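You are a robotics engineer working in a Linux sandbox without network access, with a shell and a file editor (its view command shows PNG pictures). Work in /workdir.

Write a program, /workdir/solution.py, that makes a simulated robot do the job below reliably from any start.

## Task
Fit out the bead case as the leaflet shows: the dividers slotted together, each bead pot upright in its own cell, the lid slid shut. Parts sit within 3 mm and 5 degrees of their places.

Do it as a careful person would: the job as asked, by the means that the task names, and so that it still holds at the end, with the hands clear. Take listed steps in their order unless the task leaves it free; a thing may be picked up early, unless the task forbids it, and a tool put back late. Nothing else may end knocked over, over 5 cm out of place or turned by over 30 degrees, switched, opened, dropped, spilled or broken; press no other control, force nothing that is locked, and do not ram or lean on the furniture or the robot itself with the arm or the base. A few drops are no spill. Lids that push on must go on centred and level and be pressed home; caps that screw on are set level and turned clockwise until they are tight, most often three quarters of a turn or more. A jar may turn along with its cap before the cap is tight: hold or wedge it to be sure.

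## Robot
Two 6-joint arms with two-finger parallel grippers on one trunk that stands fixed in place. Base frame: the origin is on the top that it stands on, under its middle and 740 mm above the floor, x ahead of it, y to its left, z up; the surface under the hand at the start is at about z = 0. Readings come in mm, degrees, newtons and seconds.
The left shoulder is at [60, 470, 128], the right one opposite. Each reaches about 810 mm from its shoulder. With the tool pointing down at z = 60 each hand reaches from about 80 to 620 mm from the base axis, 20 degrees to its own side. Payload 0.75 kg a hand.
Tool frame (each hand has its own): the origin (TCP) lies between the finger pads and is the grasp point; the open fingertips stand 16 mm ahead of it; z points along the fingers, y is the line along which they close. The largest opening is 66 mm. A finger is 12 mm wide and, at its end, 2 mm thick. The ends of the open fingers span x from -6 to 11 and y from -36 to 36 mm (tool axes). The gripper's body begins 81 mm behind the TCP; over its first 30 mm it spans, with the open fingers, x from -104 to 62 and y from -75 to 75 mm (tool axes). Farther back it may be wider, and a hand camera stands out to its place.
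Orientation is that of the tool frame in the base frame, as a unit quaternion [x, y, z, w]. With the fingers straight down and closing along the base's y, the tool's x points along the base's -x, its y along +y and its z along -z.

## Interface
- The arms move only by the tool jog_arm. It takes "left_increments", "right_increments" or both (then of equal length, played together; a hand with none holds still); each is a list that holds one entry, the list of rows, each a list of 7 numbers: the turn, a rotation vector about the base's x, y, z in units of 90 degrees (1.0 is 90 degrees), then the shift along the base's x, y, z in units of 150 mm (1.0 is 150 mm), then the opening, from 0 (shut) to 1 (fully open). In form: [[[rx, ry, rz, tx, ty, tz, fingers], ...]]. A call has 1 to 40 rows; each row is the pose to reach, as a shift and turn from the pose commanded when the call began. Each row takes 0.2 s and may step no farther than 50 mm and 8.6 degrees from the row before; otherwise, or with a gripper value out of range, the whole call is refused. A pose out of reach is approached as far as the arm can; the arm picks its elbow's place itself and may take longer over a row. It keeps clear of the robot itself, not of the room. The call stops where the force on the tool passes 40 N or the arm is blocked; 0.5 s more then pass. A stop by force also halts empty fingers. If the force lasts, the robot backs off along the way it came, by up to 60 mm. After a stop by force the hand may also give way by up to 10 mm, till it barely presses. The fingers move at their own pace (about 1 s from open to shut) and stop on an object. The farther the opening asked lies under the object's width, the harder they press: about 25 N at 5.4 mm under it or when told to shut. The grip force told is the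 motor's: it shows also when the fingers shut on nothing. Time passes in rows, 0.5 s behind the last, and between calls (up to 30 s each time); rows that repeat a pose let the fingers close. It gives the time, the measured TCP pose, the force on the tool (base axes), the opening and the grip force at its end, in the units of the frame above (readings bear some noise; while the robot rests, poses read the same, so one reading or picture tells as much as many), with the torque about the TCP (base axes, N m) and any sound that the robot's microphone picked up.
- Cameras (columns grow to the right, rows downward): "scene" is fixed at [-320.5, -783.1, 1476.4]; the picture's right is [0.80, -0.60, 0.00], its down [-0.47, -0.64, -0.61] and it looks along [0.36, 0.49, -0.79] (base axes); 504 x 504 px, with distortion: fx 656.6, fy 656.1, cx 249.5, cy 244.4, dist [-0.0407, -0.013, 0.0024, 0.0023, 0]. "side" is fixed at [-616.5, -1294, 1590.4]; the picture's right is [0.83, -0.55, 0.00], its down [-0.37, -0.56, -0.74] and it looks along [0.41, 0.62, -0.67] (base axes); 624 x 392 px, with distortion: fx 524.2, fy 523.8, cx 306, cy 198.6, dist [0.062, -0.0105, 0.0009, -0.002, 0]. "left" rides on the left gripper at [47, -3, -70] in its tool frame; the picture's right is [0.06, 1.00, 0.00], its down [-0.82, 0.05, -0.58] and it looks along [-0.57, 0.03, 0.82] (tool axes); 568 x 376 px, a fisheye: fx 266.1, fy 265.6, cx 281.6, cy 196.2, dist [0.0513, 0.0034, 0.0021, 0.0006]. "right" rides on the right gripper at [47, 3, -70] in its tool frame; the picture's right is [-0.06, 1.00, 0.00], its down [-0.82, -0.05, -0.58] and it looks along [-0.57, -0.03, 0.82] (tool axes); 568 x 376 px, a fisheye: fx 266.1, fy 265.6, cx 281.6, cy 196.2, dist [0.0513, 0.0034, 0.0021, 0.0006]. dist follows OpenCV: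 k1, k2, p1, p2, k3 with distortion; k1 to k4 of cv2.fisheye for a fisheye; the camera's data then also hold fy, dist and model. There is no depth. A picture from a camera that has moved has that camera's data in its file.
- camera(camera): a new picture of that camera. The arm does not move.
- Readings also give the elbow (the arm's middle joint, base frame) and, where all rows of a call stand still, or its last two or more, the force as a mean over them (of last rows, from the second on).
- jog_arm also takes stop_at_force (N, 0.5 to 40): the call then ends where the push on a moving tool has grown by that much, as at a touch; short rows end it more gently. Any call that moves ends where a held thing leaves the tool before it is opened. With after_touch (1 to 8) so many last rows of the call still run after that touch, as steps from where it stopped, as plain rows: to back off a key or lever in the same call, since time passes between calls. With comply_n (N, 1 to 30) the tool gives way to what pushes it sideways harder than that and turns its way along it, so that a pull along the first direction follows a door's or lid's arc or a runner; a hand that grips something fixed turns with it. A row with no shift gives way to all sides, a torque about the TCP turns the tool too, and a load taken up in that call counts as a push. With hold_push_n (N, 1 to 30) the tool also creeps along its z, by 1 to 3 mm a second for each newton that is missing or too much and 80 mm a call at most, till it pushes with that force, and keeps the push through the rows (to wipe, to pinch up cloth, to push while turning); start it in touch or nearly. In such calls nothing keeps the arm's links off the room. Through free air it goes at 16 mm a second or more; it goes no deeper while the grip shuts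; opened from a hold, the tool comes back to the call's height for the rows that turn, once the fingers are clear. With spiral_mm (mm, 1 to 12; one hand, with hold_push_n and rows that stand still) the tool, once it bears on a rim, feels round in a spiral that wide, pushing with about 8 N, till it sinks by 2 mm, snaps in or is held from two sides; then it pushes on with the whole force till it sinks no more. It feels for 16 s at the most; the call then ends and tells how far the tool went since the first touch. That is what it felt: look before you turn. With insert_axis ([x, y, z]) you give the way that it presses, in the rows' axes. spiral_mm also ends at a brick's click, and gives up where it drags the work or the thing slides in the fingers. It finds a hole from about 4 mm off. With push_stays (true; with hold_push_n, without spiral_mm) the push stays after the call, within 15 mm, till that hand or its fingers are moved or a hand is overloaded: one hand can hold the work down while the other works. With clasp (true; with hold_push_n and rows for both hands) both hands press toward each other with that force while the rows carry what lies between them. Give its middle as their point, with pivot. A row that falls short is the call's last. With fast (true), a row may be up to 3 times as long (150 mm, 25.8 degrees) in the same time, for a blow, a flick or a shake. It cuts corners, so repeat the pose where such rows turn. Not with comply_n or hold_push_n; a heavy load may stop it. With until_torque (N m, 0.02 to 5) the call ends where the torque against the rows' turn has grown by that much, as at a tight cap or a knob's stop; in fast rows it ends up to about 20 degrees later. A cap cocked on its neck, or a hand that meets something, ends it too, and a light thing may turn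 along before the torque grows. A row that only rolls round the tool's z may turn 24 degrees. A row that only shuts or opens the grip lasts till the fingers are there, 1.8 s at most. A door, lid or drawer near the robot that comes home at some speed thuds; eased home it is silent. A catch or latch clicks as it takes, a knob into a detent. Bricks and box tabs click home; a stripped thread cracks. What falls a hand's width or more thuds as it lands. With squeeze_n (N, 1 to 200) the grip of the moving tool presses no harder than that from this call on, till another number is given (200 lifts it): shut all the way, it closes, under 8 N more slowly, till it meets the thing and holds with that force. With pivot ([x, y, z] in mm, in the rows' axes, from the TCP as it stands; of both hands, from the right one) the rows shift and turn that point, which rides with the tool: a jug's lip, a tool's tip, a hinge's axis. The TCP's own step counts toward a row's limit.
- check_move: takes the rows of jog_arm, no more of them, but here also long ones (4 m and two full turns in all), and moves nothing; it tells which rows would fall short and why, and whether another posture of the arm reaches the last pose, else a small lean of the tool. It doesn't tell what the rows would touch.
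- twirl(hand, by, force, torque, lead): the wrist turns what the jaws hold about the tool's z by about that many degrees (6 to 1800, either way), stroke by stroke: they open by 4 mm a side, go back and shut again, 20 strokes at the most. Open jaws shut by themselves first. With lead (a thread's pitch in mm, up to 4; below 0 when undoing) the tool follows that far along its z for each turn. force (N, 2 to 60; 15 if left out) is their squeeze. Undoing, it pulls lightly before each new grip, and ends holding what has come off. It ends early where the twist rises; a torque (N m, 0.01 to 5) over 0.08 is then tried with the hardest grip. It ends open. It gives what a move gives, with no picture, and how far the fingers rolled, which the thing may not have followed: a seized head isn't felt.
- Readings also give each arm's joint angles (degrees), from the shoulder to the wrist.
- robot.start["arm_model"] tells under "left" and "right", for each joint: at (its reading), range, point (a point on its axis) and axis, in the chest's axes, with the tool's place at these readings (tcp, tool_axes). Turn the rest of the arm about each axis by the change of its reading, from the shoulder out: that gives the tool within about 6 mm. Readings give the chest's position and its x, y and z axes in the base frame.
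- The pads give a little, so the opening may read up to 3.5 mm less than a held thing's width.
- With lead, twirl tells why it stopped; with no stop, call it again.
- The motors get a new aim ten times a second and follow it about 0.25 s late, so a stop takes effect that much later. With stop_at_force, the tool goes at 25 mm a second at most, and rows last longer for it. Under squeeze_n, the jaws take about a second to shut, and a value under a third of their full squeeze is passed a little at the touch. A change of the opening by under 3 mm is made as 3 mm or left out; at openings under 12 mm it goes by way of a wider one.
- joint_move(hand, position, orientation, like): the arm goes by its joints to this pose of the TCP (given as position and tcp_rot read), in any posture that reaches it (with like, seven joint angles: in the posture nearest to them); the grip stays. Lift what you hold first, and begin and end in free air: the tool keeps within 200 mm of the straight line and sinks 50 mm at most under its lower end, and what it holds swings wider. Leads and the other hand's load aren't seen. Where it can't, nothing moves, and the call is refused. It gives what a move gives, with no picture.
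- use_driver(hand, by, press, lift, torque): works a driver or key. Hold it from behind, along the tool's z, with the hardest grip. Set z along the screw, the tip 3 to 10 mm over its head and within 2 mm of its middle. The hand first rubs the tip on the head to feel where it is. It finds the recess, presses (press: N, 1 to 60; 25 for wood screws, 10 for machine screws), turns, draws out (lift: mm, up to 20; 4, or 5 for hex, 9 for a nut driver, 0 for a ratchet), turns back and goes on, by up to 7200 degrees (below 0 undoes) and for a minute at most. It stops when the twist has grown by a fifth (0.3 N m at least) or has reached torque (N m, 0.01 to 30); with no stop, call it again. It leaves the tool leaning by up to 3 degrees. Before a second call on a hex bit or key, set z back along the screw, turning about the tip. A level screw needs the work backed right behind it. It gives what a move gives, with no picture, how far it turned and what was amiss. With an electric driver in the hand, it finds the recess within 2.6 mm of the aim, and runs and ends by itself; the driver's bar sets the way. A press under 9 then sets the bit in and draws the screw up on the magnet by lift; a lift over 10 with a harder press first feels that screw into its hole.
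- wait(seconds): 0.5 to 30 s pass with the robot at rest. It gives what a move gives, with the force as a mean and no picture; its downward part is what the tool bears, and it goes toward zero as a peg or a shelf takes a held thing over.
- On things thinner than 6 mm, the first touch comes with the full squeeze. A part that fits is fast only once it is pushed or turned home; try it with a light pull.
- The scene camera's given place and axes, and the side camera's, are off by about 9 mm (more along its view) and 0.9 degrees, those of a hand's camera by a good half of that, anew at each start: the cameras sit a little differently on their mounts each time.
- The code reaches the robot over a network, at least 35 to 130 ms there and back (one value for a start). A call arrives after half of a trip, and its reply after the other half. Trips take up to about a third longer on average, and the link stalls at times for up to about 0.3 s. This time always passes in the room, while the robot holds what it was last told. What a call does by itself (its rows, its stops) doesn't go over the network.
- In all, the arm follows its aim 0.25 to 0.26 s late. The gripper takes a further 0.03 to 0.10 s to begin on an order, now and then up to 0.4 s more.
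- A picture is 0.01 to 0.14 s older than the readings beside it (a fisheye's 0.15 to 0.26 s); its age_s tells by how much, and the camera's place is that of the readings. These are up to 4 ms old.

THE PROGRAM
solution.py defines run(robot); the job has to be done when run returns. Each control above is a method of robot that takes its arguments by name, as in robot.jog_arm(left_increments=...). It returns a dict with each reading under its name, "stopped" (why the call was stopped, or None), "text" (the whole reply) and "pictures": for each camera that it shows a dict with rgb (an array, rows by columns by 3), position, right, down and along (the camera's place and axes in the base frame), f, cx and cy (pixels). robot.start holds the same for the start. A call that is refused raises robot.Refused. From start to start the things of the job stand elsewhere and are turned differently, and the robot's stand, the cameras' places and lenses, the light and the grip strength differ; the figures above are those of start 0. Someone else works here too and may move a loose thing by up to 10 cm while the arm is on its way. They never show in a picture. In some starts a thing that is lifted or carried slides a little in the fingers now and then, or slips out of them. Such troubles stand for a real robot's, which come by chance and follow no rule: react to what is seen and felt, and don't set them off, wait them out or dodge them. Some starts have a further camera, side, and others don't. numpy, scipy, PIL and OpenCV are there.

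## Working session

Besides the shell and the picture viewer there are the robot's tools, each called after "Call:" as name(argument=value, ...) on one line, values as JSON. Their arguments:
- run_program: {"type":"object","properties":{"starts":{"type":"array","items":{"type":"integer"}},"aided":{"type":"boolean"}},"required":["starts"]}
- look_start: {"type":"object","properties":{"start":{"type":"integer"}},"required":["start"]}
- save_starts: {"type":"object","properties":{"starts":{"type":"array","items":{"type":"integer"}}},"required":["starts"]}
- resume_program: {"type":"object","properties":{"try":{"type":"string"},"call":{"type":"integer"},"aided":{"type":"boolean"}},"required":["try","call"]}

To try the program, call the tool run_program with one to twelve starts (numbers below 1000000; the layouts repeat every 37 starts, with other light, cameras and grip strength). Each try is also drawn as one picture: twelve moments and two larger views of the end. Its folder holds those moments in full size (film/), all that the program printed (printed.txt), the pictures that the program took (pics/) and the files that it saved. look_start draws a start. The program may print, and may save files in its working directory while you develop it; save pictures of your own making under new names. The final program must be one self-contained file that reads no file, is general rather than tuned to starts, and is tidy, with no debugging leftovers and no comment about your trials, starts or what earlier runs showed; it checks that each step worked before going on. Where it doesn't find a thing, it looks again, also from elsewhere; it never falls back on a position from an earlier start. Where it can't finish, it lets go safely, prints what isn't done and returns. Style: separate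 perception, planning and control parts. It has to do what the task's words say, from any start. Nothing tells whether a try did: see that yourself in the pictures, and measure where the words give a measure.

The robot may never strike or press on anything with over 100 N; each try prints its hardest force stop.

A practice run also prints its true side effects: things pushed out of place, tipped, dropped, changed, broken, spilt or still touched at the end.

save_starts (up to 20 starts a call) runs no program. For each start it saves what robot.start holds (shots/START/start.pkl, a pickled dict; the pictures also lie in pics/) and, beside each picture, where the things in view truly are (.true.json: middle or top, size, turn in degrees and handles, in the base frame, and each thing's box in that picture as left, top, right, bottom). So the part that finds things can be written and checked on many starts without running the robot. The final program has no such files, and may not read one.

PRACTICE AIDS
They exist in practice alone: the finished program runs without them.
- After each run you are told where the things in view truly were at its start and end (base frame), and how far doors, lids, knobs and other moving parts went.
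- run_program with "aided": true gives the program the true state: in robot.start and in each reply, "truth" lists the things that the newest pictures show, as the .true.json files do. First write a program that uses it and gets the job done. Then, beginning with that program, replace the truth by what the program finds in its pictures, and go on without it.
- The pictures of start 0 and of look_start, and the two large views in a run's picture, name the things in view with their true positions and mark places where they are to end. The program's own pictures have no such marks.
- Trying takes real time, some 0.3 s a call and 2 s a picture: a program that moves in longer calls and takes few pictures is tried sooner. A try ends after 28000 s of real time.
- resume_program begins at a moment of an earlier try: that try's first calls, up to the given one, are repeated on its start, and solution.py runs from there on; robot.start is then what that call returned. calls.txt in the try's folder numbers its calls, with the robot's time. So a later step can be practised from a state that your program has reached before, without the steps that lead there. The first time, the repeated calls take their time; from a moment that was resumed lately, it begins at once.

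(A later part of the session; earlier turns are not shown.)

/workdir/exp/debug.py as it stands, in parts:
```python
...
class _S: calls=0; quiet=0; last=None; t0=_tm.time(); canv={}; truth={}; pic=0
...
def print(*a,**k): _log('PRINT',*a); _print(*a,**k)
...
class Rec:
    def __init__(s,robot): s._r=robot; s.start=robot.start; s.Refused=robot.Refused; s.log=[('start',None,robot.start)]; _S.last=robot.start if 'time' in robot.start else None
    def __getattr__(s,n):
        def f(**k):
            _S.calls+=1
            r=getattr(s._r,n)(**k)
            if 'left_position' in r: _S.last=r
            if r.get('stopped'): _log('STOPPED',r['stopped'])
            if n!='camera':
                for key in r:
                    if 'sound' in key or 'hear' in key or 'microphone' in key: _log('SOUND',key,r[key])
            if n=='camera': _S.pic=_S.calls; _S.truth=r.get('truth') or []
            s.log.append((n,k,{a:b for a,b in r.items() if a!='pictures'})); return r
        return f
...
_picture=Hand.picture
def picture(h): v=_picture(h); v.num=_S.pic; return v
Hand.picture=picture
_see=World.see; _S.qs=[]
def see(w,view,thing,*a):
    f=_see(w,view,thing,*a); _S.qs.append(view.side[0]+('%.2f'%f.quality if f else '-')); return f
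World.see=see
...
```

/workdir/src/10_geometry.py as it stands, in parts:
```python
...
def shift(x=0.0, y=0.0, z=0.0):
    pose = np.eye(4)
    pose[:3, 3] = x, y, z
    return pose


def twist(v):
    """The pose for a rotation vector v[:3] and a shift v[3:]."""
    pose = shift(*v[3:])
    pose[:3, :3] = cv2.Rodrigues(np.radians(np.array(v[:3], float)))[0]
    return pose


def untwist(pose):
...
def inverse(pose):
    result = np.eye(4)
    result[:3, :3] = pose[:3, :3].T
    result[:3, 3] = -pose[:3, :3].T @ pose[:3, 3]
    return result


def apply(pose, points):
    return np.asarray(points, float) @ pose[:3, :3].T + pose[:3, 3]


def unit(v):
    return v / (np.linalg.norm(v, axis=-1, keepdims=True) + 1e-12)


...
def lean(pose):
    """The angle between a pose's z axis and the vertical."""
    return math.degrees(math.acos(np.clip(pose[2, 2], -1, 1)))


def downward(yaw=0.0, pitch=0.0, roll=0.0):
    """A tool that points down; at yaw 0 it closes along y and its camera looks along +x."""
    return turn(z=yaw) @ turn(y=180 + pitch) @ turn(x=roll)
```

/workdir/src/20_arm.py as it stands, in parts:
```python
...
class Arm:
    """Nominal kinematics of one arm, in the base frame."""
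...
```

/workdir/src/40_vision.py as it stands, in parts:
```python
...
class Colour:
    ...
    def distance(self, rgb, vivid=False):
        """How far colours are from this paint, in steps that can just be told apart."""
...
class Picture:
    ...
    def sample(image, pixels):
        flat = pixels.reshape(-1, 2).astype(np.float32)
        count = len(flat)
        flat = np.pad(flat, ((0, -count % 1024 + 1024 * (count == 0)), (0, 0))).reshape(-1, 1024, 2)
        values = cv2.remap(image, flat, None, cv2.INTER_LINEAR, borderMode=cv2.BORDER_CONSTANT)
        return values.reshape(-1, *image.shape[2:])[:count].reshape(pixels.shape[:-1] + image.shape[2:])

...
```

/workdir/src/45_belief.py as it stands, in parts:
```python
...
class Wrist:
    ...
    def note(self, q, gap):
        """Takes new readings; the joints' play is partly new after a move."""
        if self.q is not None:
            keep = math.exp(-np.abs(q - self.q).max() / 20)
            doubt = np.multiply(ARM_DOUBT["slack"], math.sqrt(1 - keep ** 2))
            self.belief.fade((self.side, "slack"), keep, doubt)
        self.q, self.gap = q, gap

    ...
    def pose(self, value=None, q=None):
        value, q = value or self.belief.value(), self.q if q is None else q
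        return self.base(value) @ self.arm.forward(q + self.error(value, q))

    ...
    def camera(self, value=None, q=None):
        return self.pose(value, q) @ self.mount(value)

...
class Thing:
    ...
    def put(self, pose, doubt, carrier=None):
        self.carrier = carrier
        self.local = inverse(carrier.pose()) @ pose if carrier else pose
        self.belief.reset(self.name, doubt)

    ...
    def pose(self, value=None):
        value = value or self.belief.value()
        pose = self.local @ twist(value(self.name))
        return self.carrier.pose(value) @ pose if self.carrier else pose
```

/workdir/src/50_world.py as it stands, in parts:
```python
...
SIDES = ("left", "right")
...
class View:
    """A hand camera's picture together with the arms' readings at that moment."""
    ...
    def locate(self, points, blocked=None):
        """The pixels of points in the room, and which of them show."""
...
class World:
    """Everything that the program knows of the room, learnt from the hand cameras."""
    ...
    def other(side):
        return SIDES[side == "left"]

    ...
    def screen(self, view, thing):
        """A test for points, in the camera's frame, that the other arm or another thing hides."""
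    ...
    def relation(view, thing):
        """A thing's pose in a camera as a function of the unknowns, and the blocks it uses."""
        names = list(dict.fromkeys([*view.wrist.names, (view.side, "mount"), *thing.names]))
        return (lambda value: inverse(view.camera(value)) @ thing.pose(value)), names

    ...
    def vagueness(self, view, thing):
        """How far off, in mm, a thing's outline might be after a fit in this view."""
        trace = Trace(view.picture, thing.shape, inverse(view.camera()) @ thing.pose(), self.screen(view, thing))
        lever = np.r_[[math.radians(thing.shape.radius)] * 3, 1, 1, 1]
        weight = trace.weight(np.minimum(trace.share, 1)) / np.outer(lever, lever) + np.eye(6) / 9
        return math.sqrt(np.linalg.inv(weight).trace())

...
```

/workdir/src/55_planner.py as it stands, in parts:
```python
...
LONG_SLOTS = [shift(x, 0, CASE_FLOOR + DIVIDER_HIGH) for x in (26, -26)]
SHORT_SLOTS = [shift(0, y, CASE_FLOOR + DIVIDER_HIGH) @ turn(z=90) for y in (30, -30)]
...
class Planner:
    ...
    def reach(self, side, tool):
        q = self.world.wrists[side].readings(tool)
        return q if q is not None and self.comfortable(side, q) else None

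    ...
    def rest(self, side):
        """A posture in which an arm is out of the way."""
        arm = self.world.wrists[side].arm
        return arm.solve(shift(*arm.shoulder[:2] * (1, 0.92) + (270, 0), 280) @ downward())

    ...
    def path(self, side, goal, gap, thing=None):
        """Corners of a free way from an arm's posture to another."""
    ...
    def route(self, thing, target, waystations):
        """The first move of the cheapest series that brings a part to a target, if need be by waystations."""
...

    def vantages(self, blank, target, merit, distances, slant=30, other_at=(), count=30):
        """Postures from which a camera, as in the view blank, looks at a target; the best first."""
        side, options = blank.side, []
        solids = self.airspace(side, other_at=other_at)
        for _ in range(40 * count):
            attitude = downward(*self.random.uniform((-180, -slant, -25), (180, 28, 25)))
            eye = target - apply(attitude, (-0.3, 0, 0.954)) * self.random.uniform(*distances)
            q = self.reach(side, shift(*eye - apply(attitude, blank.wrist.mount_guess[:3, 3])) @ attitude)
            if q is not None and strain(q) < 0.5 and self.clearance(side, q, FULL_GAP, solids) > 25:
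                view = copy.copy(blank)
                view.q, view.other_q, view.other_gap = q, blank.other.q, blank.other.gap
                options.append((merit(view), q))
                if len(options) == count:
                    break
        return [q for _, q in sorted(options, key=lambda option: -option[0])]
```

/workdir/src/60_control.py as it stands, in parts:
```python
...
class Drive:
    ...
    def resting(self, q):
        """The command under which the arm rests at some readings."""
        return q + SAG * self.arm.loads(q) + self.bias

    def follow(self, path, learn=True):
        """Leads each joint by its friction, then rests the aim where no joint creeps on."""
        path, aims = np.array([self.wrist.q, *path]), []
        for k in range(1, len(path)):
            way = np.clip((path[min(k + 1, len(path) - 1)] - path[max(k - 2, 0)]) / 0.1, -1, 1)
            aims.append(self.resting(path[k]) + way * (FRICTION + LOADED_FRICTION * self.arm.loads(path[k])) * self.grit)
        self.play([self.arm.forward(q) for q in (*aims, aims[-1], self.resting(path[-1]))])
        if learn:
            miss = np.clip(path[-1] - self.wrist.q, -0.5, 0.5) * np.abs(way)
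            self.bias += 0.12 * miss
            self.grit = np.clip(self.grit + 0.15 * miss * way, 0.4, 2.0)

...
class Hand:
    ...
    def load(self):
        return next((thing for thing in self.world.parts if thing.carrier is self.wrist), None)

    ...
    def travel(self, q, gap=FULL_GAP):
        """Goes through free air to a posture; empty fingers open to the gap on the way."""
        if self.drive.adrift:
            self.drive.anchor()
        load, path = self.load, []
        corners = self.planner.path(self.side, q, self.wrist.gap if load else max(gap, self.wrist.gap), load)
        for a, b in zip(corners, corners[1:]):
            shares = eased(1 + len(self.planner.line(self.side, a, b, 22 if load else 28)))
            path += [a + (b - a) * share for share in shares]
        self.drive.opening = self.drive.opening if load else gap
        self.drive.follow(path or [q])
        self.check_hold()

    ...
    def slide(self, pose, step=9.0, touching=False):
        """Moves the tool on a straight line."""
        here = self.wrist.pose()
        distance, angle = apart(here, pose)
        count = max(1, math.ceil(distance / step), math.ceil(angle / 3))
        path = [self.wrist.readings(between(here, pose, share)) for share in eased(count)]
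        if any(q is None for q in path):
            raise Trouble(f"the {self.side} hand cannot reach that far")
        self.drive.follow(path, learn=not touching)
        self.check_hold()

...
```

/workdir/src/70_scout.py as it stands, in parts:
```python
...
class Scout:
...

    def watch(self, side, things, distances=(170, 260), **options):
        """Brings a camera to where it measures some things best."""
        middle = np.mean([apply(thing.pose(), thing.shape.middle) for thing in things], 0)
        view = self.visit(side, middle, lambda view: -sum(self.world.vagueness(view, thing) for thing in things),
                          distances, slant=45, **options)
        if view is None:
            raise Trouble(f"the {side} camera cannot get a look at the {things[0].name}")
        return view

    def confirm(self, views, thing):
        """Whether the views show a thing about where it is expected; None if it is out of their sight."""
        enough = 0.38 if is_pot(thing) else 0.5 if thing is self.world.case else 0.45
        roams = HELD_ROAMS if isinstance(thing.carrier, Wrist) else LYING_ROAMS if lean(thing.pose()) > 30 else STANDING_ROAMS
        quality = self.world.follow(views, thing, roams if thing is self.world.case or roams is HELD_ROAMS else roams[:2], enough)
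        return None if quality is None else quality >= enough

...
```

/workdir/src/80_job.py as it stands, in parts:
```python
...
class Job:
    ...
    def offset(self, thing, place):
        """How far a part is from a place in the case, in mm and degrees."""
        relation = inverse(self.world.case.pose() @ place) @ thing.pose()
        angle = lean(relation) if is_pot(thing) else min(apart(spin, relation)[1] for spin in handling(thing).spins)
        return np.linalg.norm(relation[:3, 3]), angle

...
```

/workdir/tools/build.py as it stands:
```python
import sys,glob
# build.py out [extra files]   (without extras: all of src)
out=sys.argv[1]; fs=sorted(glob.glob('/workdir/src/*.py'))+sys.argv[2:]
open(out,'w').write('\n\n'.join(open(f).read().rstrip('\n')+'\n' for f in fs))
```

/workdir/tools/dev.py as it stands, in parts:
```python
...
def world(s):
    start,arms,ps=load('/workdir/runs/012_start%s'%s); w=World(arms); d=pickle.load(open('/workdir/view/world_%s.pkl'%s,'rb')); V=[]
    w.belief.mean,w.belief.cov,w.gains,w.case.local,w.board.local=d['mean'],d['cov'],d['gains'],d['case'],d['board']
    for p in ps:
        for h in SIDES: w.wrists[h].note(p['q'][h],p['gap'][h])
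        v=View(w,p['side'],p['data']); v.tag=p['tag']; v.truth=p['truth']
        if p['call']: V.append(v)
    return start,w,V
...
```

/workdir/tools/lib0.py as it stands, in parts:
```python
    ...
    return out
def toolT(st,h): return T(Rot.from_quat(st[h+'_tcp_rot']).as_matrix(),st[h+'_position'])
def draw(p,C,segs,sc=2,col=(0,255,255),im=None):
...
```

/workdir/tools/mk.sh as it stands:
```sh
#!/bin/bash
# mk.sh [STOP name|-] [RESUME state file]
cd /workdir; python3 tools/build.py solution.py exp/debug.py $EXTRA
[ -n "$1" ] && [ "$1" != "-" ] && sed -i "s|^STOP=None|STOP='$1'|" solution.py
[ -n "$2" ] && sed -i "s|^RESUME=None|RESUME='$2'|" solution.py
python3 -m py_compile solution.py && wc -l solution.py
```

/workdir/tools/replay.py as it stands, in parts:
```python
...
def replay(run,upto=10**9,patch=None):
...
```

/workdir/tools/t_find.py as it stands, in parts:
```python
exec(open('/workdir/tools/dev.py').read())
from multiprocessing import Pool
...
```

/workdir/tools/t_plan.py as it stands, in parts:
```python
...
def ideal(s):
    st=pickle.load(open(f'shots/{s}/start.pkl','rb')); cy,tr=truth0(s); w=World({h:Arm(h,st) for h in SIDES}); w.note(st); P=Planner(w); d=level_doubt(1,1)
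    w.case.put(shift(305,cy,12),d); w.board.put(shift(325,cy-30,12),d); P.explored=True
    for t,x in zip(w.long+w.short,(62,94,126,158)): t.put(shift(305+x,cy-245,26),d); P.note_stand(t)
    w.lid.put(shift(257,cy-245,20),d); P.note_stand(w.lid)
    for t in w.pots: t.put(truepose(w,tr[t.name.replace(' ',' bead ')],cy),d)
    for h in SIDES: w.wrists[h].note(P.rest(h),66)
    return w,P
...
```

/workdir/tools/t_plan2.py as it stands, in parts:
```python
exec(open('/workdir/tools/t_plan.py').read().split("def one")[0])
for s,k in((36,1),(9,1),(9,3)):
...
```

View /workdir/view/a.png

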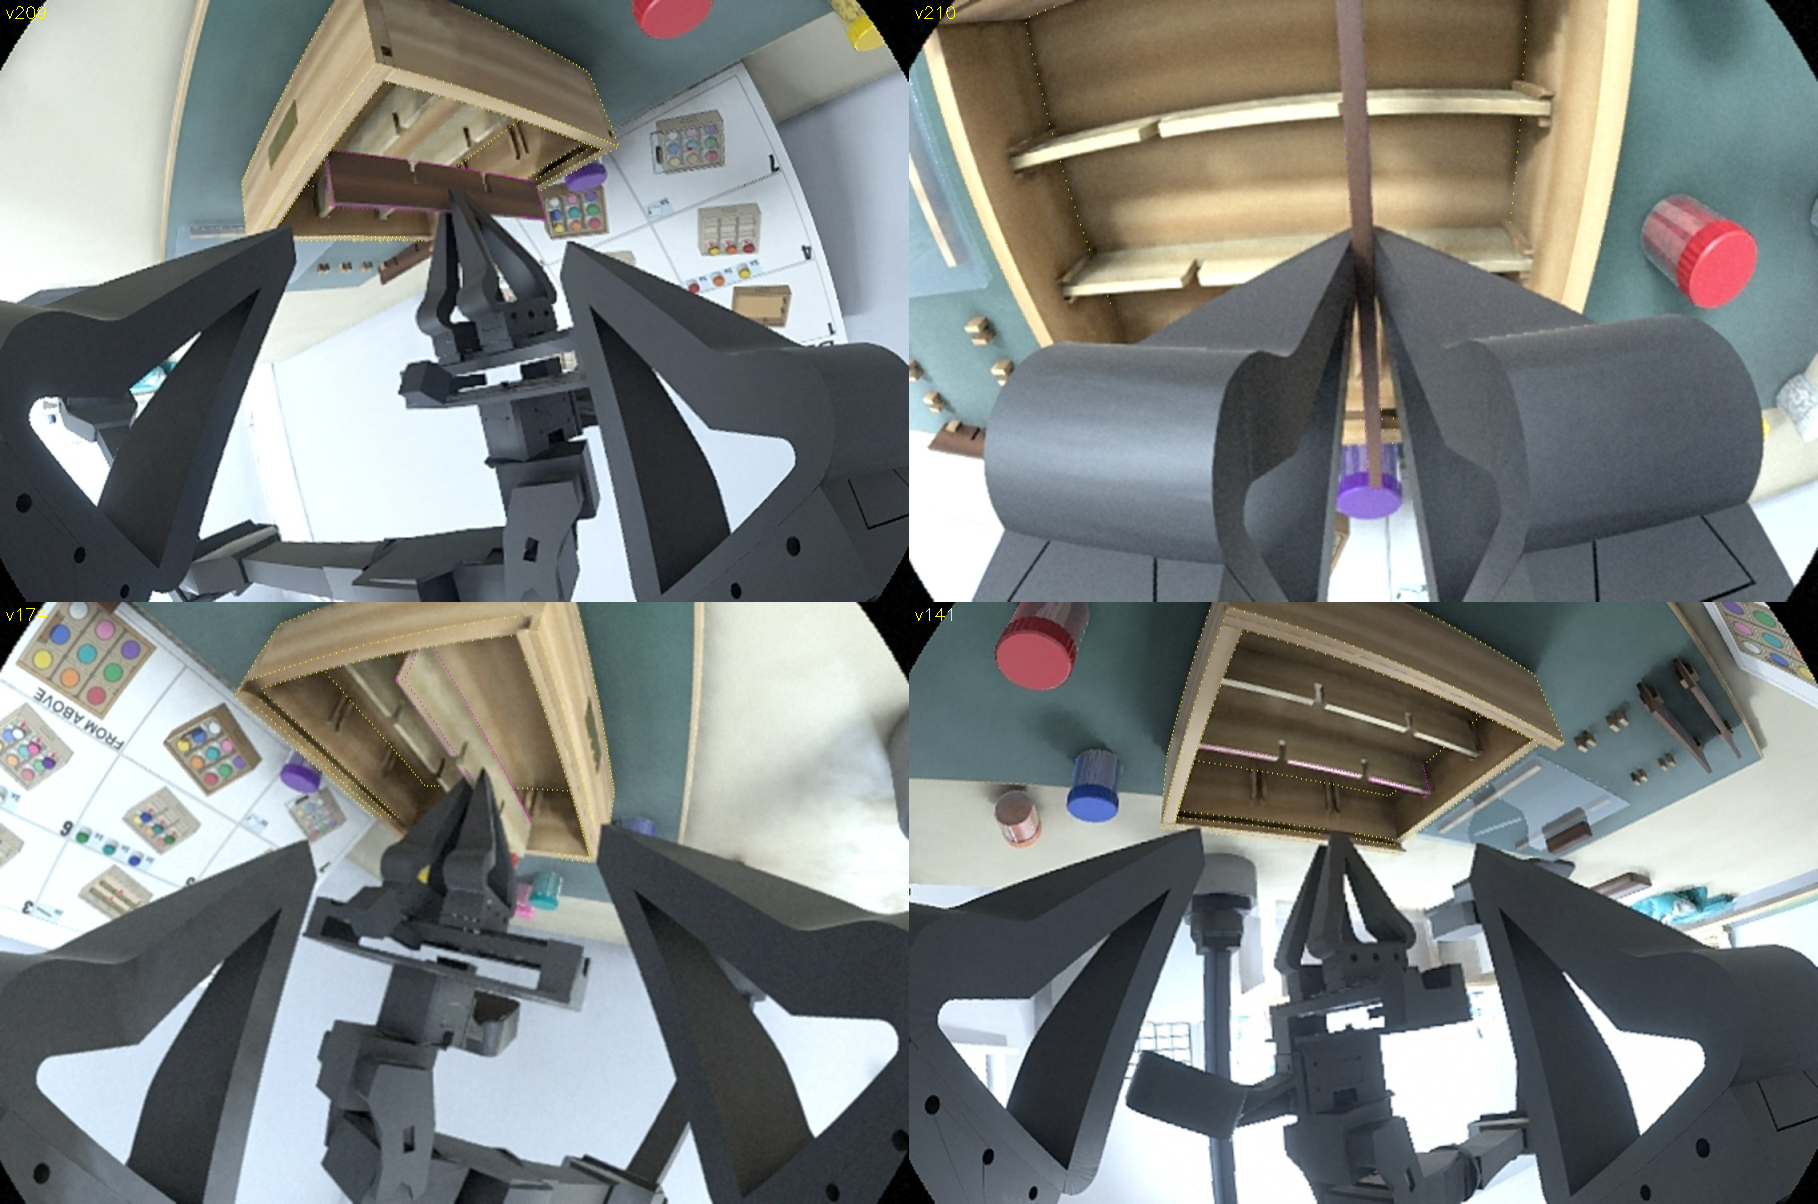

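```bash
cd /workdir; ls runs/015_start8/ | grep -v jpg; ls runs/015_start8/pics | head -8; ls runs/015_start8/pics | wc -l; sed -n 58,66p runs/015_start8/calls.txt; python3 - <<'E'
import pickle,numpy as np
L=pickle.load(open('runs/015_start8/log.pkl','rb'))
for k in range(15,28):
    n,a,r=L[k]
    print(k+60,n,r.get('right_position'),r.get('right_joint angles'),[ (t['centre'],t['yaw'],t['tilt']) for t in r.get('truth',[]) if 'long' in t['name'] and t['centre'][0]<350])
E
rm -f view/a.png; python3 - <<'E'
import cv2,numpy as np
a=[cv2.imread('/workdir/runs/015_start8/v%03d.jpg'%k)[0:420,300:860] for k in (77,81,85)]
cv2.imwrite('/workdir/view/a.png',np.hstack(a))
E
```

```text
calls.txt
film
film.png
log.pkl
pics
printed.txt
solution.py
state_060.pkl
state_100.pkl
state_187.pkl
trace.txt
081_left.json
081_left.png
084_right.json
084_right.png
087_right.json
087_right.png
097_left.json
097_left.png
272
58 200.6 s camera
59 206.8 s jog_arm
60 207.0 s camera
61 212.3 s jog_arm
62 216.6 s jog_arm
63 216.8 s camera
64 219.3 s jog_arm
65 219.4 s camera
66 221.3 s jog_arm
75 camera None None [([330.0, -11.0, 93.0], -90.0, 0)]
76 jog_arm [332.4, -8.4, 110.0] [58.6, 38.6, 0.0, 54.4, 2.1, 86.3, -29.0] [([333.0, -9.0, 90.0], -90.0, 1)]
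77 camera None None [([333.0, -9.0, 90.0], -90.0, 1)]
78 camera None None [([332.0, -9.0, 90.0], -90.0, 1)]
79 jog_arm [331.3, -9.1, 106.3] [58.6, 38.6, 0.0, 55.2, 2.3, 85.8, -29.0] [([332.0, -9.0, 87.0], -90.0, 1)]
80 jog_arm [331.0, -11.0, 98.7] [58.6, 38.6, 0.0, 56.6, 2.1, 84.7, -29.0] [([331.0, -11.0, 79.0], -90.0, 1)]
81 camera None None [([332.0, -10.0, 79.0], -90.0, 1)]
82 camera None None [([332.0, -9.0, 79.0], -90.0, 1)]
83 jog_arm [330.1, -9.4, 96.3] [58.8, 38.6, 0.0, 57.1, 2.2, 83.8, -29.0] [([330.0, -9.0, 77.0], -90.0, 1)]
84 jog_arm [329.4, -10.1, 89.6] [58.8, 38.8, 0.0, 57.9, 2.3, 83.1, -28.9] [([330.0, -10.0, 70.0], -90.0, 1)]
85 camera None None [([330.0, -10.0, 70.0], -90.0, 1)]
86 camera None None [([330.0, -10.0, 70.0], -90.0, 1)]
87 jog_arm [330.7, -10.6, 87.1] [58.6, 38.8, 0.0, 58.4, 2.3, 82.5, -29.0] [([331.0, -11.0, 68.0], -90.0, 1)]
```

View /workdir/view/a.png

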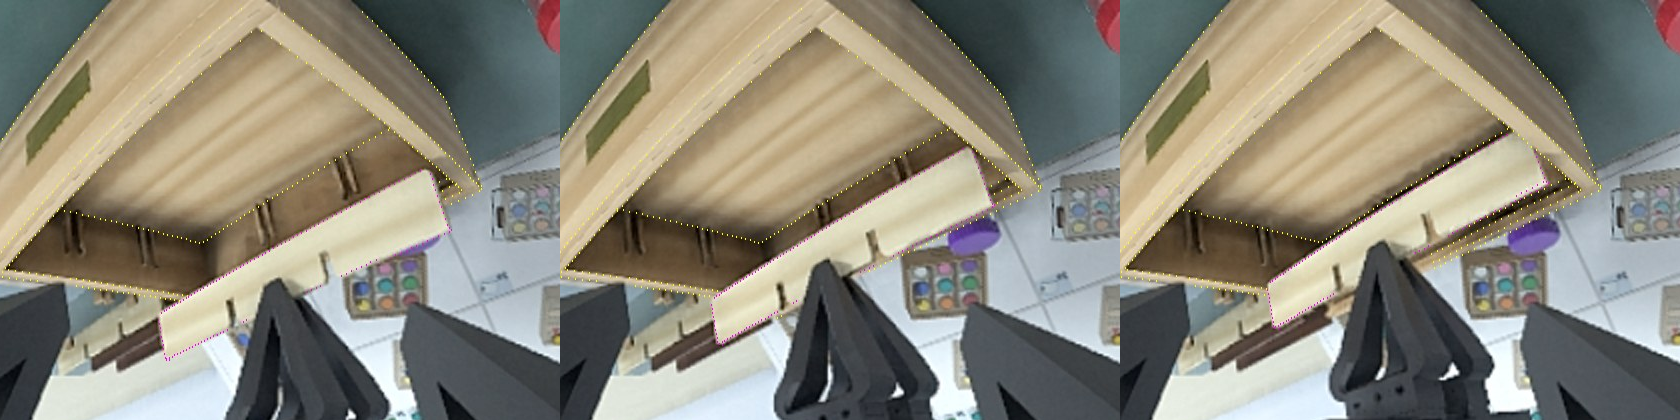

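```bash
cd /workdir; cat > tools/t_drift.py <<'E'
exec(open('/workdir/tools/dev.py').read())
import os
run=sys.argv[1]; off=int(sys.argv[2]) if len(sys.argv)>2 else 0
L=pickle.load(open(run+'/log.pkl','rb'))
pics=[f for f in sorted(glob.glob(run+'/pics/*.json'),key=lambda f:int(os.path.basename(f).split('_')[0])) if 'true' not in f and not os.path.basename(f).startswith('000')]
ncam=sum(n=='camera' for n,a,r in L); pics=pics[-ncam:]
print(json.load(open(pics[0])).keys())
last=None; out=[]
for k,(n,a,r) in enumerate(L):
    if n=='camera':
        d=json.load(open(pics.pop(0))); s=a['camera']; C=np.eye(4); C[:3,:3]=np.c_[d['right'],d['down'],d['along']]; C[:3,3]=d['position']
        u,_,v=np.linalg.svd(C[:3,:3]); C[:3,:3]=u@v
        T=np.eye(4); T[:3,:3]=Rotation.from_quat(last[s+'_tcp_rot']).as_matrix(); T[:3,3]=last[s+'_position']
        out.append((k+off,s,inverse(T)@C,T,C,d.get('age_s')))
    else: last=r
for s in SIDES:
    M=[o for o in out if o[1]==s]; m0=M[0][2]; m=m0@twist(np.median([untwist(inverse(m0)@o[2]) for o in M],0))
    D=np.array([(o[4]@inverse(m))[:3,3]-o[3][:3,3] for o in M]); n=np.linalg.norm(D,axis=1)
    print(s,len(M),np.percentile(n,[25,50,75,90,97,100]))
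    print([(o[0],list(np.round(d,1))) for o,d,x in zip(M,D.tolist(),n) if x>0.7].__repr__().replace('np.float64',''))
print(pics[:1],json.dumps(d)[:400])
E
python3 tools/t_drift.py runs/015_start8 60
```

```text
dict_keys(['position', 'right', 'down', 'along', 'f', 'cx', 'cy', 'fy', 'dist', 'model', 'age_s'])
left 70 [0.25 0.38 0.87 1.2  1.29 1.38]
[(113, [(-1.1), (-0.0), (-0.4)]), (114, [(-1.1), (-0.0), (-0.4)]), (117, [(-1.1), (0.1), (-0.4)]), (123, [(-1.2), (0.1), (-0.4)]), (128, [(-1.2), (0.0), (-0.4)]), (131, [(-1.3), (-0.2), (-0.1)]), (134, [(-1.3), (-0.0), (0.1)]), (137, [(-1.3), (0.0), (0.1)]), (141, [(-1.3), (-0.1), (0.1)]), (148, [(-0.5), (-0.1), (-0.6)]), (159, [(-0.6), (0.4), (-0.4)]), (162, [(-0.9), (0.5), (-0.3)]), (165, [(-0.7), (0.6), (-0.6)]), (172, [(-0.7), (0.7), (-0.3)]), (175, [(-0.9), (0.1), (-0.3)]), (180, [(-0.9), (0.7), (-0.4)]), (183, [(-0.9), (0.7), (-0.3)]), (187, [(-1.1), (0.7), (-0.5)]), (199, [(-0.1), (-0.7), (0.6)]), (200, [(-0.2), (-0.8), (0.7)]), (303, [(-0.4), (-0.6), (0.2)])]
right 65 [0.33 0.6  1.65 1.94 2.13 2.21]
[(63, [(-1.3), (0.6), (0.0)]), (65, [(-1.9), (-0.1), (-0.0)]), (75, [(-1.9), (-0.1), (-0.2)]), (78, [(-2.0), (-0.3), (-0.2)]), (82, [(-0.7), (1.4), (0.0)]), (86, [(-1.4), (0.1), (0.2)]), (90, [(-1.7), (-0.2), (0.0)]), (93, [(-1.9), (0.0), (0.3)]), (96, [(-1.9), (0.1), (0.2)]), (100, [(-2.1), (-0.2), (-0.1)]), (103, [(-1.6), (0.1), (0.1)]), (106, [(-1.7), (0.1), (0.2)]), (115, [(-1.5), (-0.2), (0.2)]), (118, [(-2.1), (-0.0), (-0.2)]), (124, [(-1.4), (0.7), (0.1)]), (129, [(-2.1), (-0.3), (0.2)]), (132, [(-1.9), (-0.1), (-0.3)]), (135, [(-1.6), (0.4), (-0.2)]), (138, [(-2.2), (-0.1), (-0.2)]), (142, [(-1.7), (0.0), (-0.2)]), (157, [(-1.0), (0.3), (0.6)]), (158, [(-1.0), (0.3), (0.6)]), (161, [(-1.1), (0.2), (0.5)]), (164, [(-1.1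), (0.4), (0.6)]), (171, [(-1.3), (0.4), (0.6)]), (174, [(-1.4), (0.5), (0.6)]), (179, [(-1.5), (0.5), (0.7)]), (182, [(-1.3), (0.4), (0.9)]), (186, [(-1.3), (0.4), (0.9)]), (190, [(-1.7), (-0.0), (0.1)]), (192, [(-1.8), (-0.0), (-0.0)])]
[] {"position": [264.2, 19.5, 155.0], "right": [0.1057, 0.9942, 0.0229], "down": [0.8448, -0.1018, 0.5254], "along": [0.5247, -0.0361, -0.8505], "f": 266.1, "cx": 281.6, "cy": 196.2, "fy": 265.6, "dist": [0.0513, 0.0034, 0.0021, 0.0006], "model": "fisheye", "age_s": 0.215}
```

```bash
cd /workdir; python3 - <<'E'
s=open('tools/t_drift.py').read(); s=s[:s.index('for s in SIDES:')]
s+='''for s in SIDES:
    M=[o for o in out if o[1]==s]
    A=np.concatenate([np.c_[o[3][:3,:3],np.eye(3)] for o in M]); y=np.concatenate([o[4][:3,3]-o[3][:3,3] for o in M]); x=np.linalg.lstsq(A,y,rcond=None)[0]
    D=(y-A@x).reshape(-1,3); n=np.linalg.norm(D,axis=1); print(s,x,len(M),np.percentile(n,[25,50,75,90,97,100]))
    m0=M[0][2]; Rr=np.array([untwist(inverse(m0)@o[2])[:3] for o in M]); Rr-=np.median(Rr,0); print(' rot',np.percentile(np.linalg.norm(Rr,axis=1),[25,50,75,90,97,100]))
    print(*['%d%s%s'%(o[0],d.round(1),r.round(1)) for o,d,x,r in zip(M,D,n,Rr) if x>0.5])
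'''
open('tools/t_drift.py','w').write(s)
E
python3 tools/t_drift.py runs/015_start8 60; python3 tools/t_drift.py runs/014_start8
```

```text
dict_keys(['position', 'right', 'down', 'along', 'f', 'cx', 'cy', 'fy', 'dist', 'model', 'age_s'])
left [ 47.32  -2.87 -69.76  -0.69   0.32   0.17] 70 [0.18 0.25 0.34 0.39 0.49 0.67]
 rot [0.06 0.09 0.11 0.14 0.21 0.31]
199[ 0.2 -0.4  0.3][-0.2 -0.1  0.1] 200[ 0.2 -0.5  0.4][-0.3 -0.1  0.1]
right [ 47.22   2.78 -70.04  -1.03  -1.05   0.59] 65 [0.19 0.25 0.36 0.48 0.57 1.21]
 rot [0.05 0.08 0.11 0.14 0.21 0.52]
63[ 0.4  0.4 -0.1][-0.1 -0.1 -0.1] 82[ 0.7  0.9 -0.3][-0.4 -0.2 -0.2] 138[-0.5 -0.2 -0.2][-0.1 -0.1 -0. ]
dict_keys(['position', 'right', 'down', 'along', 'f', 'cx', 'cy', 'fy', 'dist', 'model', 'age_s'])
left [ 47.24  -2.93 -69.82  -0.68   0.31   0.1 ] 21 [0.2  0.31 0.38 0.54 0.73 0.82]
 rot [0.05 0.08 0.1  0.14 0.2  0.2 ]
71[-0.2 -0.4 -0.3][-0.1 -0.1  0. ] 72[-0.3 -0.5 -0.3][-0.1 -0.1  0. ] 136[-0.2 -0.2 -0.8][0.  0.1 0. ]
right [ 47.26   2.89 -69.92  -0.91  -1.1    0.76] 22 [0.21 0.28 0.33 0.38 0.55 0.74]
 rot [0.06 0.09 0.12 0.13 0.19 0.26]
65[ 0.6  0.4 -0.3][-0.1 -0.2 -0.1]
```

```bash
cd /workdir; export OMP_NUM_THREADS=1; python3 - <<'E'
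s=open('tools/replay.py').read()
s=s.replace("    def __getattr__","        s.pics=s.pics[len(s.pics)-sum(n=='camera' for n,a,r in s.log):]\n    def __getattr__")
open('tools/replay.py','w').write(s)
# debug: dump every view with the belief before fitting, so that single moments can be studied without a replay
s=open('exp/debug.py').read()
s=s.replace("def picture(h): v=_picture(h); v.num=_S.pic; return v","""def picture(h):
    v=_picture(h); v.num=_S.pic; w=h.world; car={id(w.case):'case',**{id(x):k for k,x in w.wrists.items()}}
    _S.moments[v.num]=dict(side=v.side,mean=w.belief.mean.copy(),cov=w.belief.cov.astype(np.float32),gains=dict(w.gains),things=[(t.local,car.get(id(t.carrier))) for t in (w.case,w.board,*w.parts)],wr={k:(x.q,x.gap) for k,x in w.wrists.items()},truth=_S.truth,data={**v.data,'rgb':cv2.imencode('.png',v.data['rgb'])[1]})
    _pk.dump(_S.moments.pop(v.num),open('m%03d.pkl'%v.num,'wb')); return v
_S.moments={}""")
open('exp/debug.py','w').write(s)
E
cat >> tools/dev.py <<'E'
def moment(run,*nums):
    """world as it was when the last of these pictures was taken, and the views"""
    start=pickle.load(open(run+'/log.pkl','rb'))[0][2]
    if 'arm_model' not in start: start=pickle.load(open('/workdir/shots/%d/start.pkl'%(int(run.rstrip('/').split('start')[1])%37),'rb'))
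    w=World({h:Arm(h,start) for h in SIDES}); V=[]
    for n in nums:
        d=pickle.load(open(run+'/m%03d.pkl'%n,'rb')); w.belief.mean,w.belief.cov,w.gains=d['mean'],d['cov'].astype(float)+1e-6*np.eye(len(d['mean'])),d['gains']; car={'case':w.case,None:None,**w.wrists}
        for t,(l,c) in zip([w.case,w.board,*w.parts],d['things']): t.local,t.carrier=l,car[c]
        for h in SIDES: w.wrists[h].q,w.wrists[h].gap=d['wr'][h]
        v=View(w,d['side'],{**d['data'],'rgb':cv2.imdecode(d['data']['rgb'],1)}); v.truth=d['truth']; V.append(v)
    return w,V
E
cat > tools/t_col.py <<'E'
import sys; sys.path.insert(0,'/workdir/tools')
from replay import *
np.set_printoptions(precision=3,suppress=True,linewidth=150)
def patch(G):
    f=G['World'].follow
    def follow(w,views,t,*a):
        q=f(w,views,t,*a)
        if t is not w.case and G['_S'].calls>150:
            for v in views:
                o=[]
                for P in (G['lattice']((0,),np.linspace(-70,70,40),(14,)),G['lattice']((-2.1,2.1),np.linspace(-70,70,40),(-8,0,8))):
                    px,seen=v.locate(G['apply'](t.pose(),P),w.screen(v,t)); eye=G['apply'](G['inverse'](t.pose()),v.camera()[:3,3]); seen&=~G['hidden'](P,eye,t.shape.boxes,0.05)
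                    if seen.sum()>8:
                        c=G['Picture'].sample(v.picture.rgb,px[seen]); o.append('%s lev%s d%.1f'%(np.median(np.array(G['tint_of'](c)),1),np.percentile(c.mean(1),[10,50,90]).round(),np.median(t.colour.distance(c))))
                P=G['lattice'](np.linspace(-70,70,8),np.linspace(-80,80,8),(5.5,)); px,seen=v.locate(G['apply'](w.case.pose(),P),w.screen(v,None))
                if seen.sum()>3:
                    c=G['Picture'].sample(v.picture.rgb,px[seen]); o.append('floor %s lev%s d%.1f'%(np.median(np.array(G['tint_of'](c)),1),np.percentile(c.mean(1),[10,50,90]).round(),np.median(t.colour.distance(c))))
                print(G['_S'].calls,t.name[:2],v.side[0],*o,sep=' | ')
        return q
    G['World'].follow=follow
replay('runs/015_start8',200,patch)
E
python3 tools/t_col.py | grep '|'
```

```text
159 | lo | r | [0.033 0.087] lev[ 96. 104. 113.] d0.3 | [0.031 0.081] lev[111. 135. 153.] d0.2 | floor [0.07  0.122] lev[ 41.  78. 109.] d1.7
159 | lo | l | [0.025 0.082] lev[ 26. 125. 149.] d0.1 | [0.051 0.109] lev[ 73.  93. 136.] d1.0 | floor [0.079 0.131] lev[ 41.  57. 108.] d2.4
162 | lo | r | [0.031 0.085] lev[ 81.  98. 110.] d0.2 | [0.032 0.085] lev[111. 130. 151.] d0.3 | floor [0.068 0.121] lev[ 43.  77. 110.] d1.7
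162 | lo | l | [0.024 0.081] lev[ 31. 137. 169.] d0.1 | [0.051 0.107] lev[ 83. 104. 152.] d0.9 | floor [0.08  0.132] lev[ 45.  69. 121.] d2.2
165 | lo | r | [0.03  0.085] lev[102. 109. 117.] d0.2 | [0.031 0.084] lev[123. 141. 163.] d0.2 | floor [0.072 0.123] lev[ 40.  63. 121.] d1.9
165 | lo | l | [0.025 0.081] lev[ 30. 128. 165.] d0.1 | [0.048 0.106] lev[ 78.  98. 142.] d0.7 | floor [0.082 0.133] lev[ 43.  66. 113.] d2.4
172 | lo | r | [0.032 0.09 ] lev[ 86. 103. 115.] d0.2 | [0.03  0.085] lev[111. 125. 147.] d0.2 | floor [0.07  0.121] lev[ 37.  59. 115.] d2.0
172 | lo | l | [0.024 0.081] lev[ 32. 130. 171.] d0.1 | [0.048 0.104] lev[ 80. 100. 134.] d0.7 | floor [0.079 0.135] lev[ 45.  70. 107.] d2.3
175 | lo | r | [0.033 0.091] lev[ 76.  98. 112.] d0.2 | [0.03  0.086] lev[ 96. 111. 126.] d0.2 | floor [0.072 0.126] lev[ 33.  54. 104.] d2.0
175 | lo | l | [0.024 0.081] lev[ 30. 126. 166.] d0.1 | [0.047 0.105] lev[ 77.  95. 127.] d0.7 | floor [0.079 0.132] lev[ 40.  62. 103.] d2.2
180 | lo | r | [0.032 0.089] lev[ 86. 116. 130.] d0.2 | [0.032 0.089] lev[ 92. 108. 123.] d0.2 | floor [0.08  0.133] lev[37. 52. 75.] d2.3
180 | lo | l | [0.026 0.083] lev[ 30. 128. 165.] d0.1 | [0.045 0.102] lev[ 77.  92. 118.] d0.6 | floor [0.083 0.136] lev[43. 56. 84.] d2.4
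183 | lo | r | [0.033 0.093] lev[ 93. 117. 128.] d0.2 | [0.034 0.092] lev[63. 81. 94.] d0.2 | floor [0.077 0.145] lev[33. 37. 59.] d3.1
183 | lo | l | [0.027 0.086] lev[ 32. 143. 157.] d0.1 | [0.042 0.102] lev[ 58.  73. 103.] d0.5 | floor [0.085 0.137] lev[42. 53. 80.] d2.6
187 | lo | r | [0.029 0.08 ] lev[108. 137. 148.] d0.2 | [0.033 0.09 ] lev[63. 83. 99.] d0.2 | floor [0.075 0.136] lev[35. 42. 84.] d2.6
187 | lo | l | [0.029 0.086] lev[147. 160. 179.] d0.1 | [0.04  0.098] lev[ 88. 102. 124.] d0.4 | floor [0.08  0.135] lev[43. 57. 81.] d2.5
190 | sh | r | [0.092 0.089] lev[57. 60. 64.] d0.2 | [0.034 0.05 ] lev[37. 48. 56.] d0.4
192 | sh | r | [0.088 0.087] lev[51. 60. 71.] d0.2 | [0.037 0.044] lev[35. 48. 66.] d0.3
201 | sh | l | [0.066 0.095] lev[ 65.  83. 144.] d0.7 | [0.098 0.105] lev[39. 43. 52.] d0.1 | floor [0.075 0.134] lev[ 48.  88. 129.] d1.2
201 | sh | r | [0.074 0.067] lev[11. 44. 53.] d0.3 | [0.069 0.101] lev[40. 53. 70.] d0.8 | floor [0.075 0.131] lev[27. 40. 82.] d1.2
204 | sh | l | [0.063 0.071] lev[ 72.  84. 132.] d0.1 | [0.104 0.113] lev[42. 46. 55.] d0.1 | floor [0.075 0.133] lev[ 55.  98. 139.] d1.3
204 | sh | r | [0.076 0.068] lev[13. 47. 57.] d0.3 | [0.072 0.104] lev[43. 55. 76.] d0.7 | floor [0.077 0.131] lev[27. 42. 94.] d1.1
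210 | sh | l | [0.061 0.07 ] lev[ 64.  76. 109.] d0.2 | [0.108 0.119] lev[36. 41. 47.] d0.3 | floor [0.072 0.132] lev[ 46.  89. 127.] d1.4
210 | sh | r | [0.074 0.067] lev[14. 51. 62.] d0.3 | [0.068 0.101] lev[44. 56. 77.] d0.6 | floor [0.075 0.13 ] lev[28. 47. 86.] d1.1
217 | sh | l | [0.066 0.069] lev[68. 75. 79.] d0.2 | [0.099 0.114] lev[41. 45. 60.] d0.2 | floor [0.076 0.141] lev[ 39.  89. 129.] d1.4
217 | sh | r | [0.073 0.065] lev[14. 49. 59.] d0.3 | [0.069 0.105] lev[44. 58. 81.] d0.8 | floor [0.076 0.129] lev[30. 45. 90.] d1.1
220 | sh | l | [0.065 0.068] lev[59. 69. 75.] d0.2 | [0.102 0.119] lev[38. 43. 51.] d0.3 | floor [0.075 0.135] lev[ 25.  64. 121.] d1.3
220 | sh | r | [0.074 0.066] lev[16. 52. 63.] d0.3 | [0.07  0.105] lev[52. 61. 82.] d0.8 | floor [0.076 0.131] lev[ 31.  48. 104.] d1.1
225 | sh | l | [0.078 0.081] lev[64. 70. 74.] d0.1 | [0.105 0.124] lev[40. 45. 52.] d0.4 | floor [0.074 0.136] lev[ 31.  63. 112.] d1.3
225 | sh | r | [0.073 0.063] lev[12. 46. 55.] d0.3 | [0.071 0.104] lev[38. 52. 67.] d0.7 | floor [0.074 0.131] lev[25. 42. 78.] d1.2
232 | sh | l | [0.084 0.095] lev[58. 66. 68.] d0.2 | [0.106 0.128] lev[37. 42. 47.] d0.5 | floor [0.076 0.134] lev[ 28.  57. 110.] d1.3
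232 | sh | r | [0.075 0.065] lev[15. 52. 62.] d0.4 | [0.071 0.101] lev[38. 50. 75.] d0.6 | floor [0.077 0.132] lev[ 29.  46. 107.] d1.1
235 | sh | l | [0.072 0.082] lev[62. 67. 70.] d0.1 | [0.106 0.129] lev[32. 38. 43.] d0.6 | floor [0.073 0.132] lev[ 27.  52. 116.] d1.2
235 | sh | r | [0.073 0.065] lev[12. 45. 54.] d0.3 | [0.07  0.095] lev[29. 40. 60.] d0.5 | floor [0.076 0.133] lev[24. 40. 79.] d1.1
242 | sh | l | [0.079 0.079] lev[53. 63. 67.] d0.1 | [0.085 0.102] lev[45. 49. 54.] d0.2 | floor [0.067 0.131] lev[ 32.  84. 118.] d1.3
242 | sh | r | [0.077 0.066] lev[14. 50. 61.] d0.3 | [0.068 0.103] lev[49. 62. 87.] d0.8 | floor [0.076 0.128] lev[ 31.  46. 104.] d1.2
245 | sh | l | [0.074 0.077] lev[51. 62. 66.] d0.0 | [0.087 0.105] lev[46. 50. 51.] d0.3 | floor [0.068 0.132] lev[ 32.  81. 116.] d1.3
245 | sh | r | [0.076 0.068] lev[14. 47. 59.] d0.3 | [0.069 0.104] lev[47. 56. 73.] d0.7 | floor [0.074 0.131] lev[28. 43. 95.] d1.2
250 | sh | l | [0.084 0.085] lev[51. 57. 61.] d0.1 | [0.086 0.109] lev[42. 47. 49.] d0.4 | floor [0.07  0.131] lev[ 35.  81. 113.] d1.3
250 | sh | r | [0.073 0.067] lev[13. 47. 58.] d0.3 | [0.07  0.101] lev[41. 53. 72.] d0.7 | floor [0.08  0.132] lev[28. 41. 81.] d1.1
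253 | sh | l | [0.082 0.084] lev[50. 63. 66.] d0.1 | [0.082 0.109] lev[41. 48. 52.] d0.5 | floor [0.07  0.132] lev[ 25.  80. 114.] d1.2
253 | sh | r | [0.075 0.066] lev[17. 56. 67.] d0.3 | [0.07  0.097] lev[44. 55. 71.] d0.5 | floor [0.076 0.131] lev[32. 48. 93.] d1.1
256 | sh | l | [0.084 0.092] lev[53. 64. 68.] d0.1 | [0.08 0.11] lev[41. 50. 54.] d0.6 | floor [0.071 0.132] lev[ 27.  85. 122.] d1.3
256 | sh | r | [0.075 0.065] lev[14. 48. 59.] d0.3 | [0.071 0.093] lev[33. 43. 56.] d0.5 | floor [0.078 0.13 ] lev[26. 43. 84.] d1.1
```

```bash
cd /workdir; cat > tools/ed.py <<'E'
def sub(p,a,b):
    p='/workdir/'+p; s=open(p).read(); assert s.count(a)==1,(p,s.count(a),a); open(p,'w').write(s.replace(a,b))
def span(p,a,b,new):
    p='/workdir/'+p; s=open(p).read(); i=s.index(a); j=s.index(b,i) if b else len(s); open(p,'w').write(s[:i]+new+s[j:])
E
python3 - <<'E'
exec(open('tools/ed.py').read())
span('src/55_planner.py','''        for _ in range(40 * count):''','''            if q is not None and strain''','''        for _ in range(100 * count):
            attitude = downward(*self.random.uniform((-180, -slant, -slant), (180, slant, slant)))
            ray = unit(np.r_[self.random.uniform((-0.5, -aside), (-0.15, aside)), 1])
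            eye = target - apply(attitude, ray) * self.random.uniform(*distances)
            q = self.reach(side, shift(*eye - apply(attitude, blank.wrist.mount_guess[:3, 3])) @ attitude)
''')
sub('src/55_planner.py','slant=30, other_at=(), count=30','slant=28, aside=0.0, other_at=(), count=30')
sub('src/70_scout.py','distances, slant=45, **options)','distances, slant=35, aside=0.6, **options)')
sub('src/70_scout.py','distances=(170, 260)','distances=(170, 300)')
sub('src/70_scout.py','0.5 if thing is self.world.case else 0.45','0.5 if thing is self.world.case else 0.33')
sub('src/60_control.py','def follow(self, path, learn=True):','def follow(self, path, learn=True, pause=1):')
sub('src/60_control.py','(*aims, aims[-1], self.resting(path[-1]))]','(*aims, aims[-1], *[self.resting(path[-1])] * pause)]')
sub('src/60_control.py','self.drive.follow(path, learn=not touching)','self.drive.follow(path, learn=not touching, pause=3)')
sub('src/60_control.py','self.drive.follow(path or [q])','self.drive.follow(path or [q], pause=3)')
sub('src/80_job.py','''        angle = lean(relation) if''','''        if thing.shape.slim:
            relation[1, 3] /= 3
        angle = lean(relation) if''')
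E
cat > tools/t_van.py <<'E'
exec(open('/workdir/tools/t_plan.py').read().split("def one")[0])
for s in (8,0):
  w,P=ideal(s); st=pickle.load(open(f'shots/{s}/start.pkl','rb')); c=w.case.pose()
  for t,p in zip(w.long+w.short,LONG_SLOTS+SHORT_SLOTS):
    try: m=P.route(t,c@p,[])
    except Trouble as e: print(e); continue
    wr=w.wrists[m.side]; b=m.pose@m.leave.spin@m.grip; o=w.other(m.side); wr.note(P.reach(m.side,shift(z=m.leave.rise)@b),3); t.put(wr.pose()@inverse(m.grip),np.ones(6),wr)
    blank=View(w,o,st['pictures'][o]); log=[]
    def merit(v): log.append(sum(w.vagueness(v,x) for x in (t,w.case))); return -log[-1]
    t0=time.time(); qs=P.vantages(blank,np.mean([apply(x.pose(),x.shape.middle) for x in (t,w.case)],0),merit,(170,300),slant=35,aside=.6,other_at=[P.reach(m.side,b)])
    print(s,t.name,m.side,len(qs),np.sort(log)[:5],'%.1fs'%(time.time()-t0)); t.put(m.pose,np.ones(6)); wr.note(P.rest(m.side),66)
E
python3 tools/t_van.py
```

```text
8 long divider 1 right 12 [3.32 3.42 3.5  3.74 3.93] 4.8s
8 long divider 2 right 13 [2.98 3.14 3.26 3.36 3.37] 5.1s
8 short divider 1 right 30 [2.85 2.95 2.99 2.99 3.09] 5.6s
8 short divider 2 right 30 [3.1  3.12 3.16 3.18 3.22] 2.6s
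0 long divider 1 right 30 [2.86 3.09 3.27 3.39 3.43] 1.8s
0 long divider 2 right 30 [2.93 2.97 3.05 3.17 3.17] 4.6s
no hand can bring the short divider 1 to its place
0 short divider 2 right 30 [2.64 2.9  3.07 3.08 3.25] 2.5s
```

```bash
cd /workdir; cp runs/015_start8/state_187.pkl view/s8_187.pkl; tools/mk.sh teal /workdir/view/s8_187.pkl; cat > tools/tr.sh <<'E'
#!/bin/bash
# tr.sh run from to : compact trace
awk -v a=${2:-0} -v b=${3:-99999} '$1+0>=a && $1+0<=b || $1+0==0' /workdir/runs/$1/trace.txt | sed -E 's/ t *[0-9]+ c *[0-9]+ +/ /; s/long divider /LD/g; s/short divider /SD/g; s/ F\[.*\]$//; s/-0\.0/0/g; s/ 0\.0/ 0/g; s/\[0\.0/[0/g' | cut -c1-175
E
chmod +x tools/tr.sh
```

```text
2044 solution.py
```

Call:
resume_program(try="015_start8", call=187, aided=true)

```text
start 8: the program ran to its end; ended at 782 s after 155 calls; force stops 0; side effects: pot red is still touched; picture: runs/016_start8/film.png
truly, at the start (base frame, mm): long divider middle [367.0, -255.0, 26.0], turned -90.0 degrees; long divider middle [399.0, -255.0, 26.0], turned -90.0 degrees; short divider middle [431.0, -255.0, 26.0], turned -90.0 degrees; short divider middle [463.0, -255.0, 26.0], turned -90.0 degrees; red bead pot middle [331.0, 161.0, 32.0], turned 158.0 degrees; orange bead pot middle [122.0, 207.0, 18.0], turned -87.0 degrees; yellow bead pot middle [458.0, 261.0, 32.0], turned -172.0 degrees; green bead pot middle [179.0, 389.0, 18.0], turned -173.0 degrees; teal bead pot middle [313.0, 280.0, 32.0], turned -102.0 degrees; blue bead pot middle [205.0, 134.0, 32.0], turned 25.0 degrees; purple bead pot middle [466.0, 17.0, 32.0], turned -91.0 degrees; pink bead pot middle [358.0, 341.0, 32.0], turned 25.0 degrees; white bead pot middle [461.0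, 350.0, 32.0], turned 2.0 degrees; sliding lid middle [257.0, -255.0, 31.0], turned -90.0 degrees; wooden bead case middle [305.0, -10.0, 41.0], turned -90.0 degrees; green project board middle [325.0, -40.0, 11.0], turned -90.0 degrees
truly, at the end (base frame, mm): long divider middle [331.0, -7.0, 31.0], turned -90.0 degrees; long divider middle [279.0, -8.0, 31.0], turned 90.0 degrees; short divider middle [305.0, 23.0, 31.0], turned -180.0 degrees; short divider middle [306.0, -38.0, 31.0], turned -180.0 degrees; red bead pot middle [330.0, 432.0, 252.0], turned 153.0 degrees; orange bead pot middle [122.0, 207.0, 18.0], turned -87.0 degrees; yellow bead pot middle [458.0, 261.0, 32.0], turned -172.0 degrees; green bead pot middle [179.0, 389.0, 18.0], turned -173.0 degrees; teal bead pot middle [313.0, 280.0, 32.0], turned -102.0 degrees; blue bead pot middle [205.0, 134.0, 32.0], turned 25.0 degrees; purple bead pot middle [466.0, 17.0, 32.0], turned -91.0 degrees; pink bead pot middle [358.0, 341.0, 32.0], turned 25.0 degrees; white bead pot middle [461.0, 350.0, 32.0], turned 2.0 degrees; sliding lid middle [257.0, -255.0, 31.0], turned -90.0 degrees
Trying the short divider 1 again: the short divider 1 does not show in the fingers
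Trying the red pot again: the red pot does not show in the fingers
Trying the red pot again: the red pot does not show in the fingers
Trying the red pot again: the red pot does not show in the fingers
Trying the red pot again: the red pot does not show in the fingers
Trying the red pot again: the red pot does not show in the fingers
Trying the red pot again: the red pot does not show in the fingers
Trying the red pot again: the red pot does not show in the fingers
Trying the red pot again: the red pot does not show in the fingers
Trying the red pot again: the red pot does not show in the fingers
Giving up: the red pot is not in its place
real 412 cpu 101 calls 342
```

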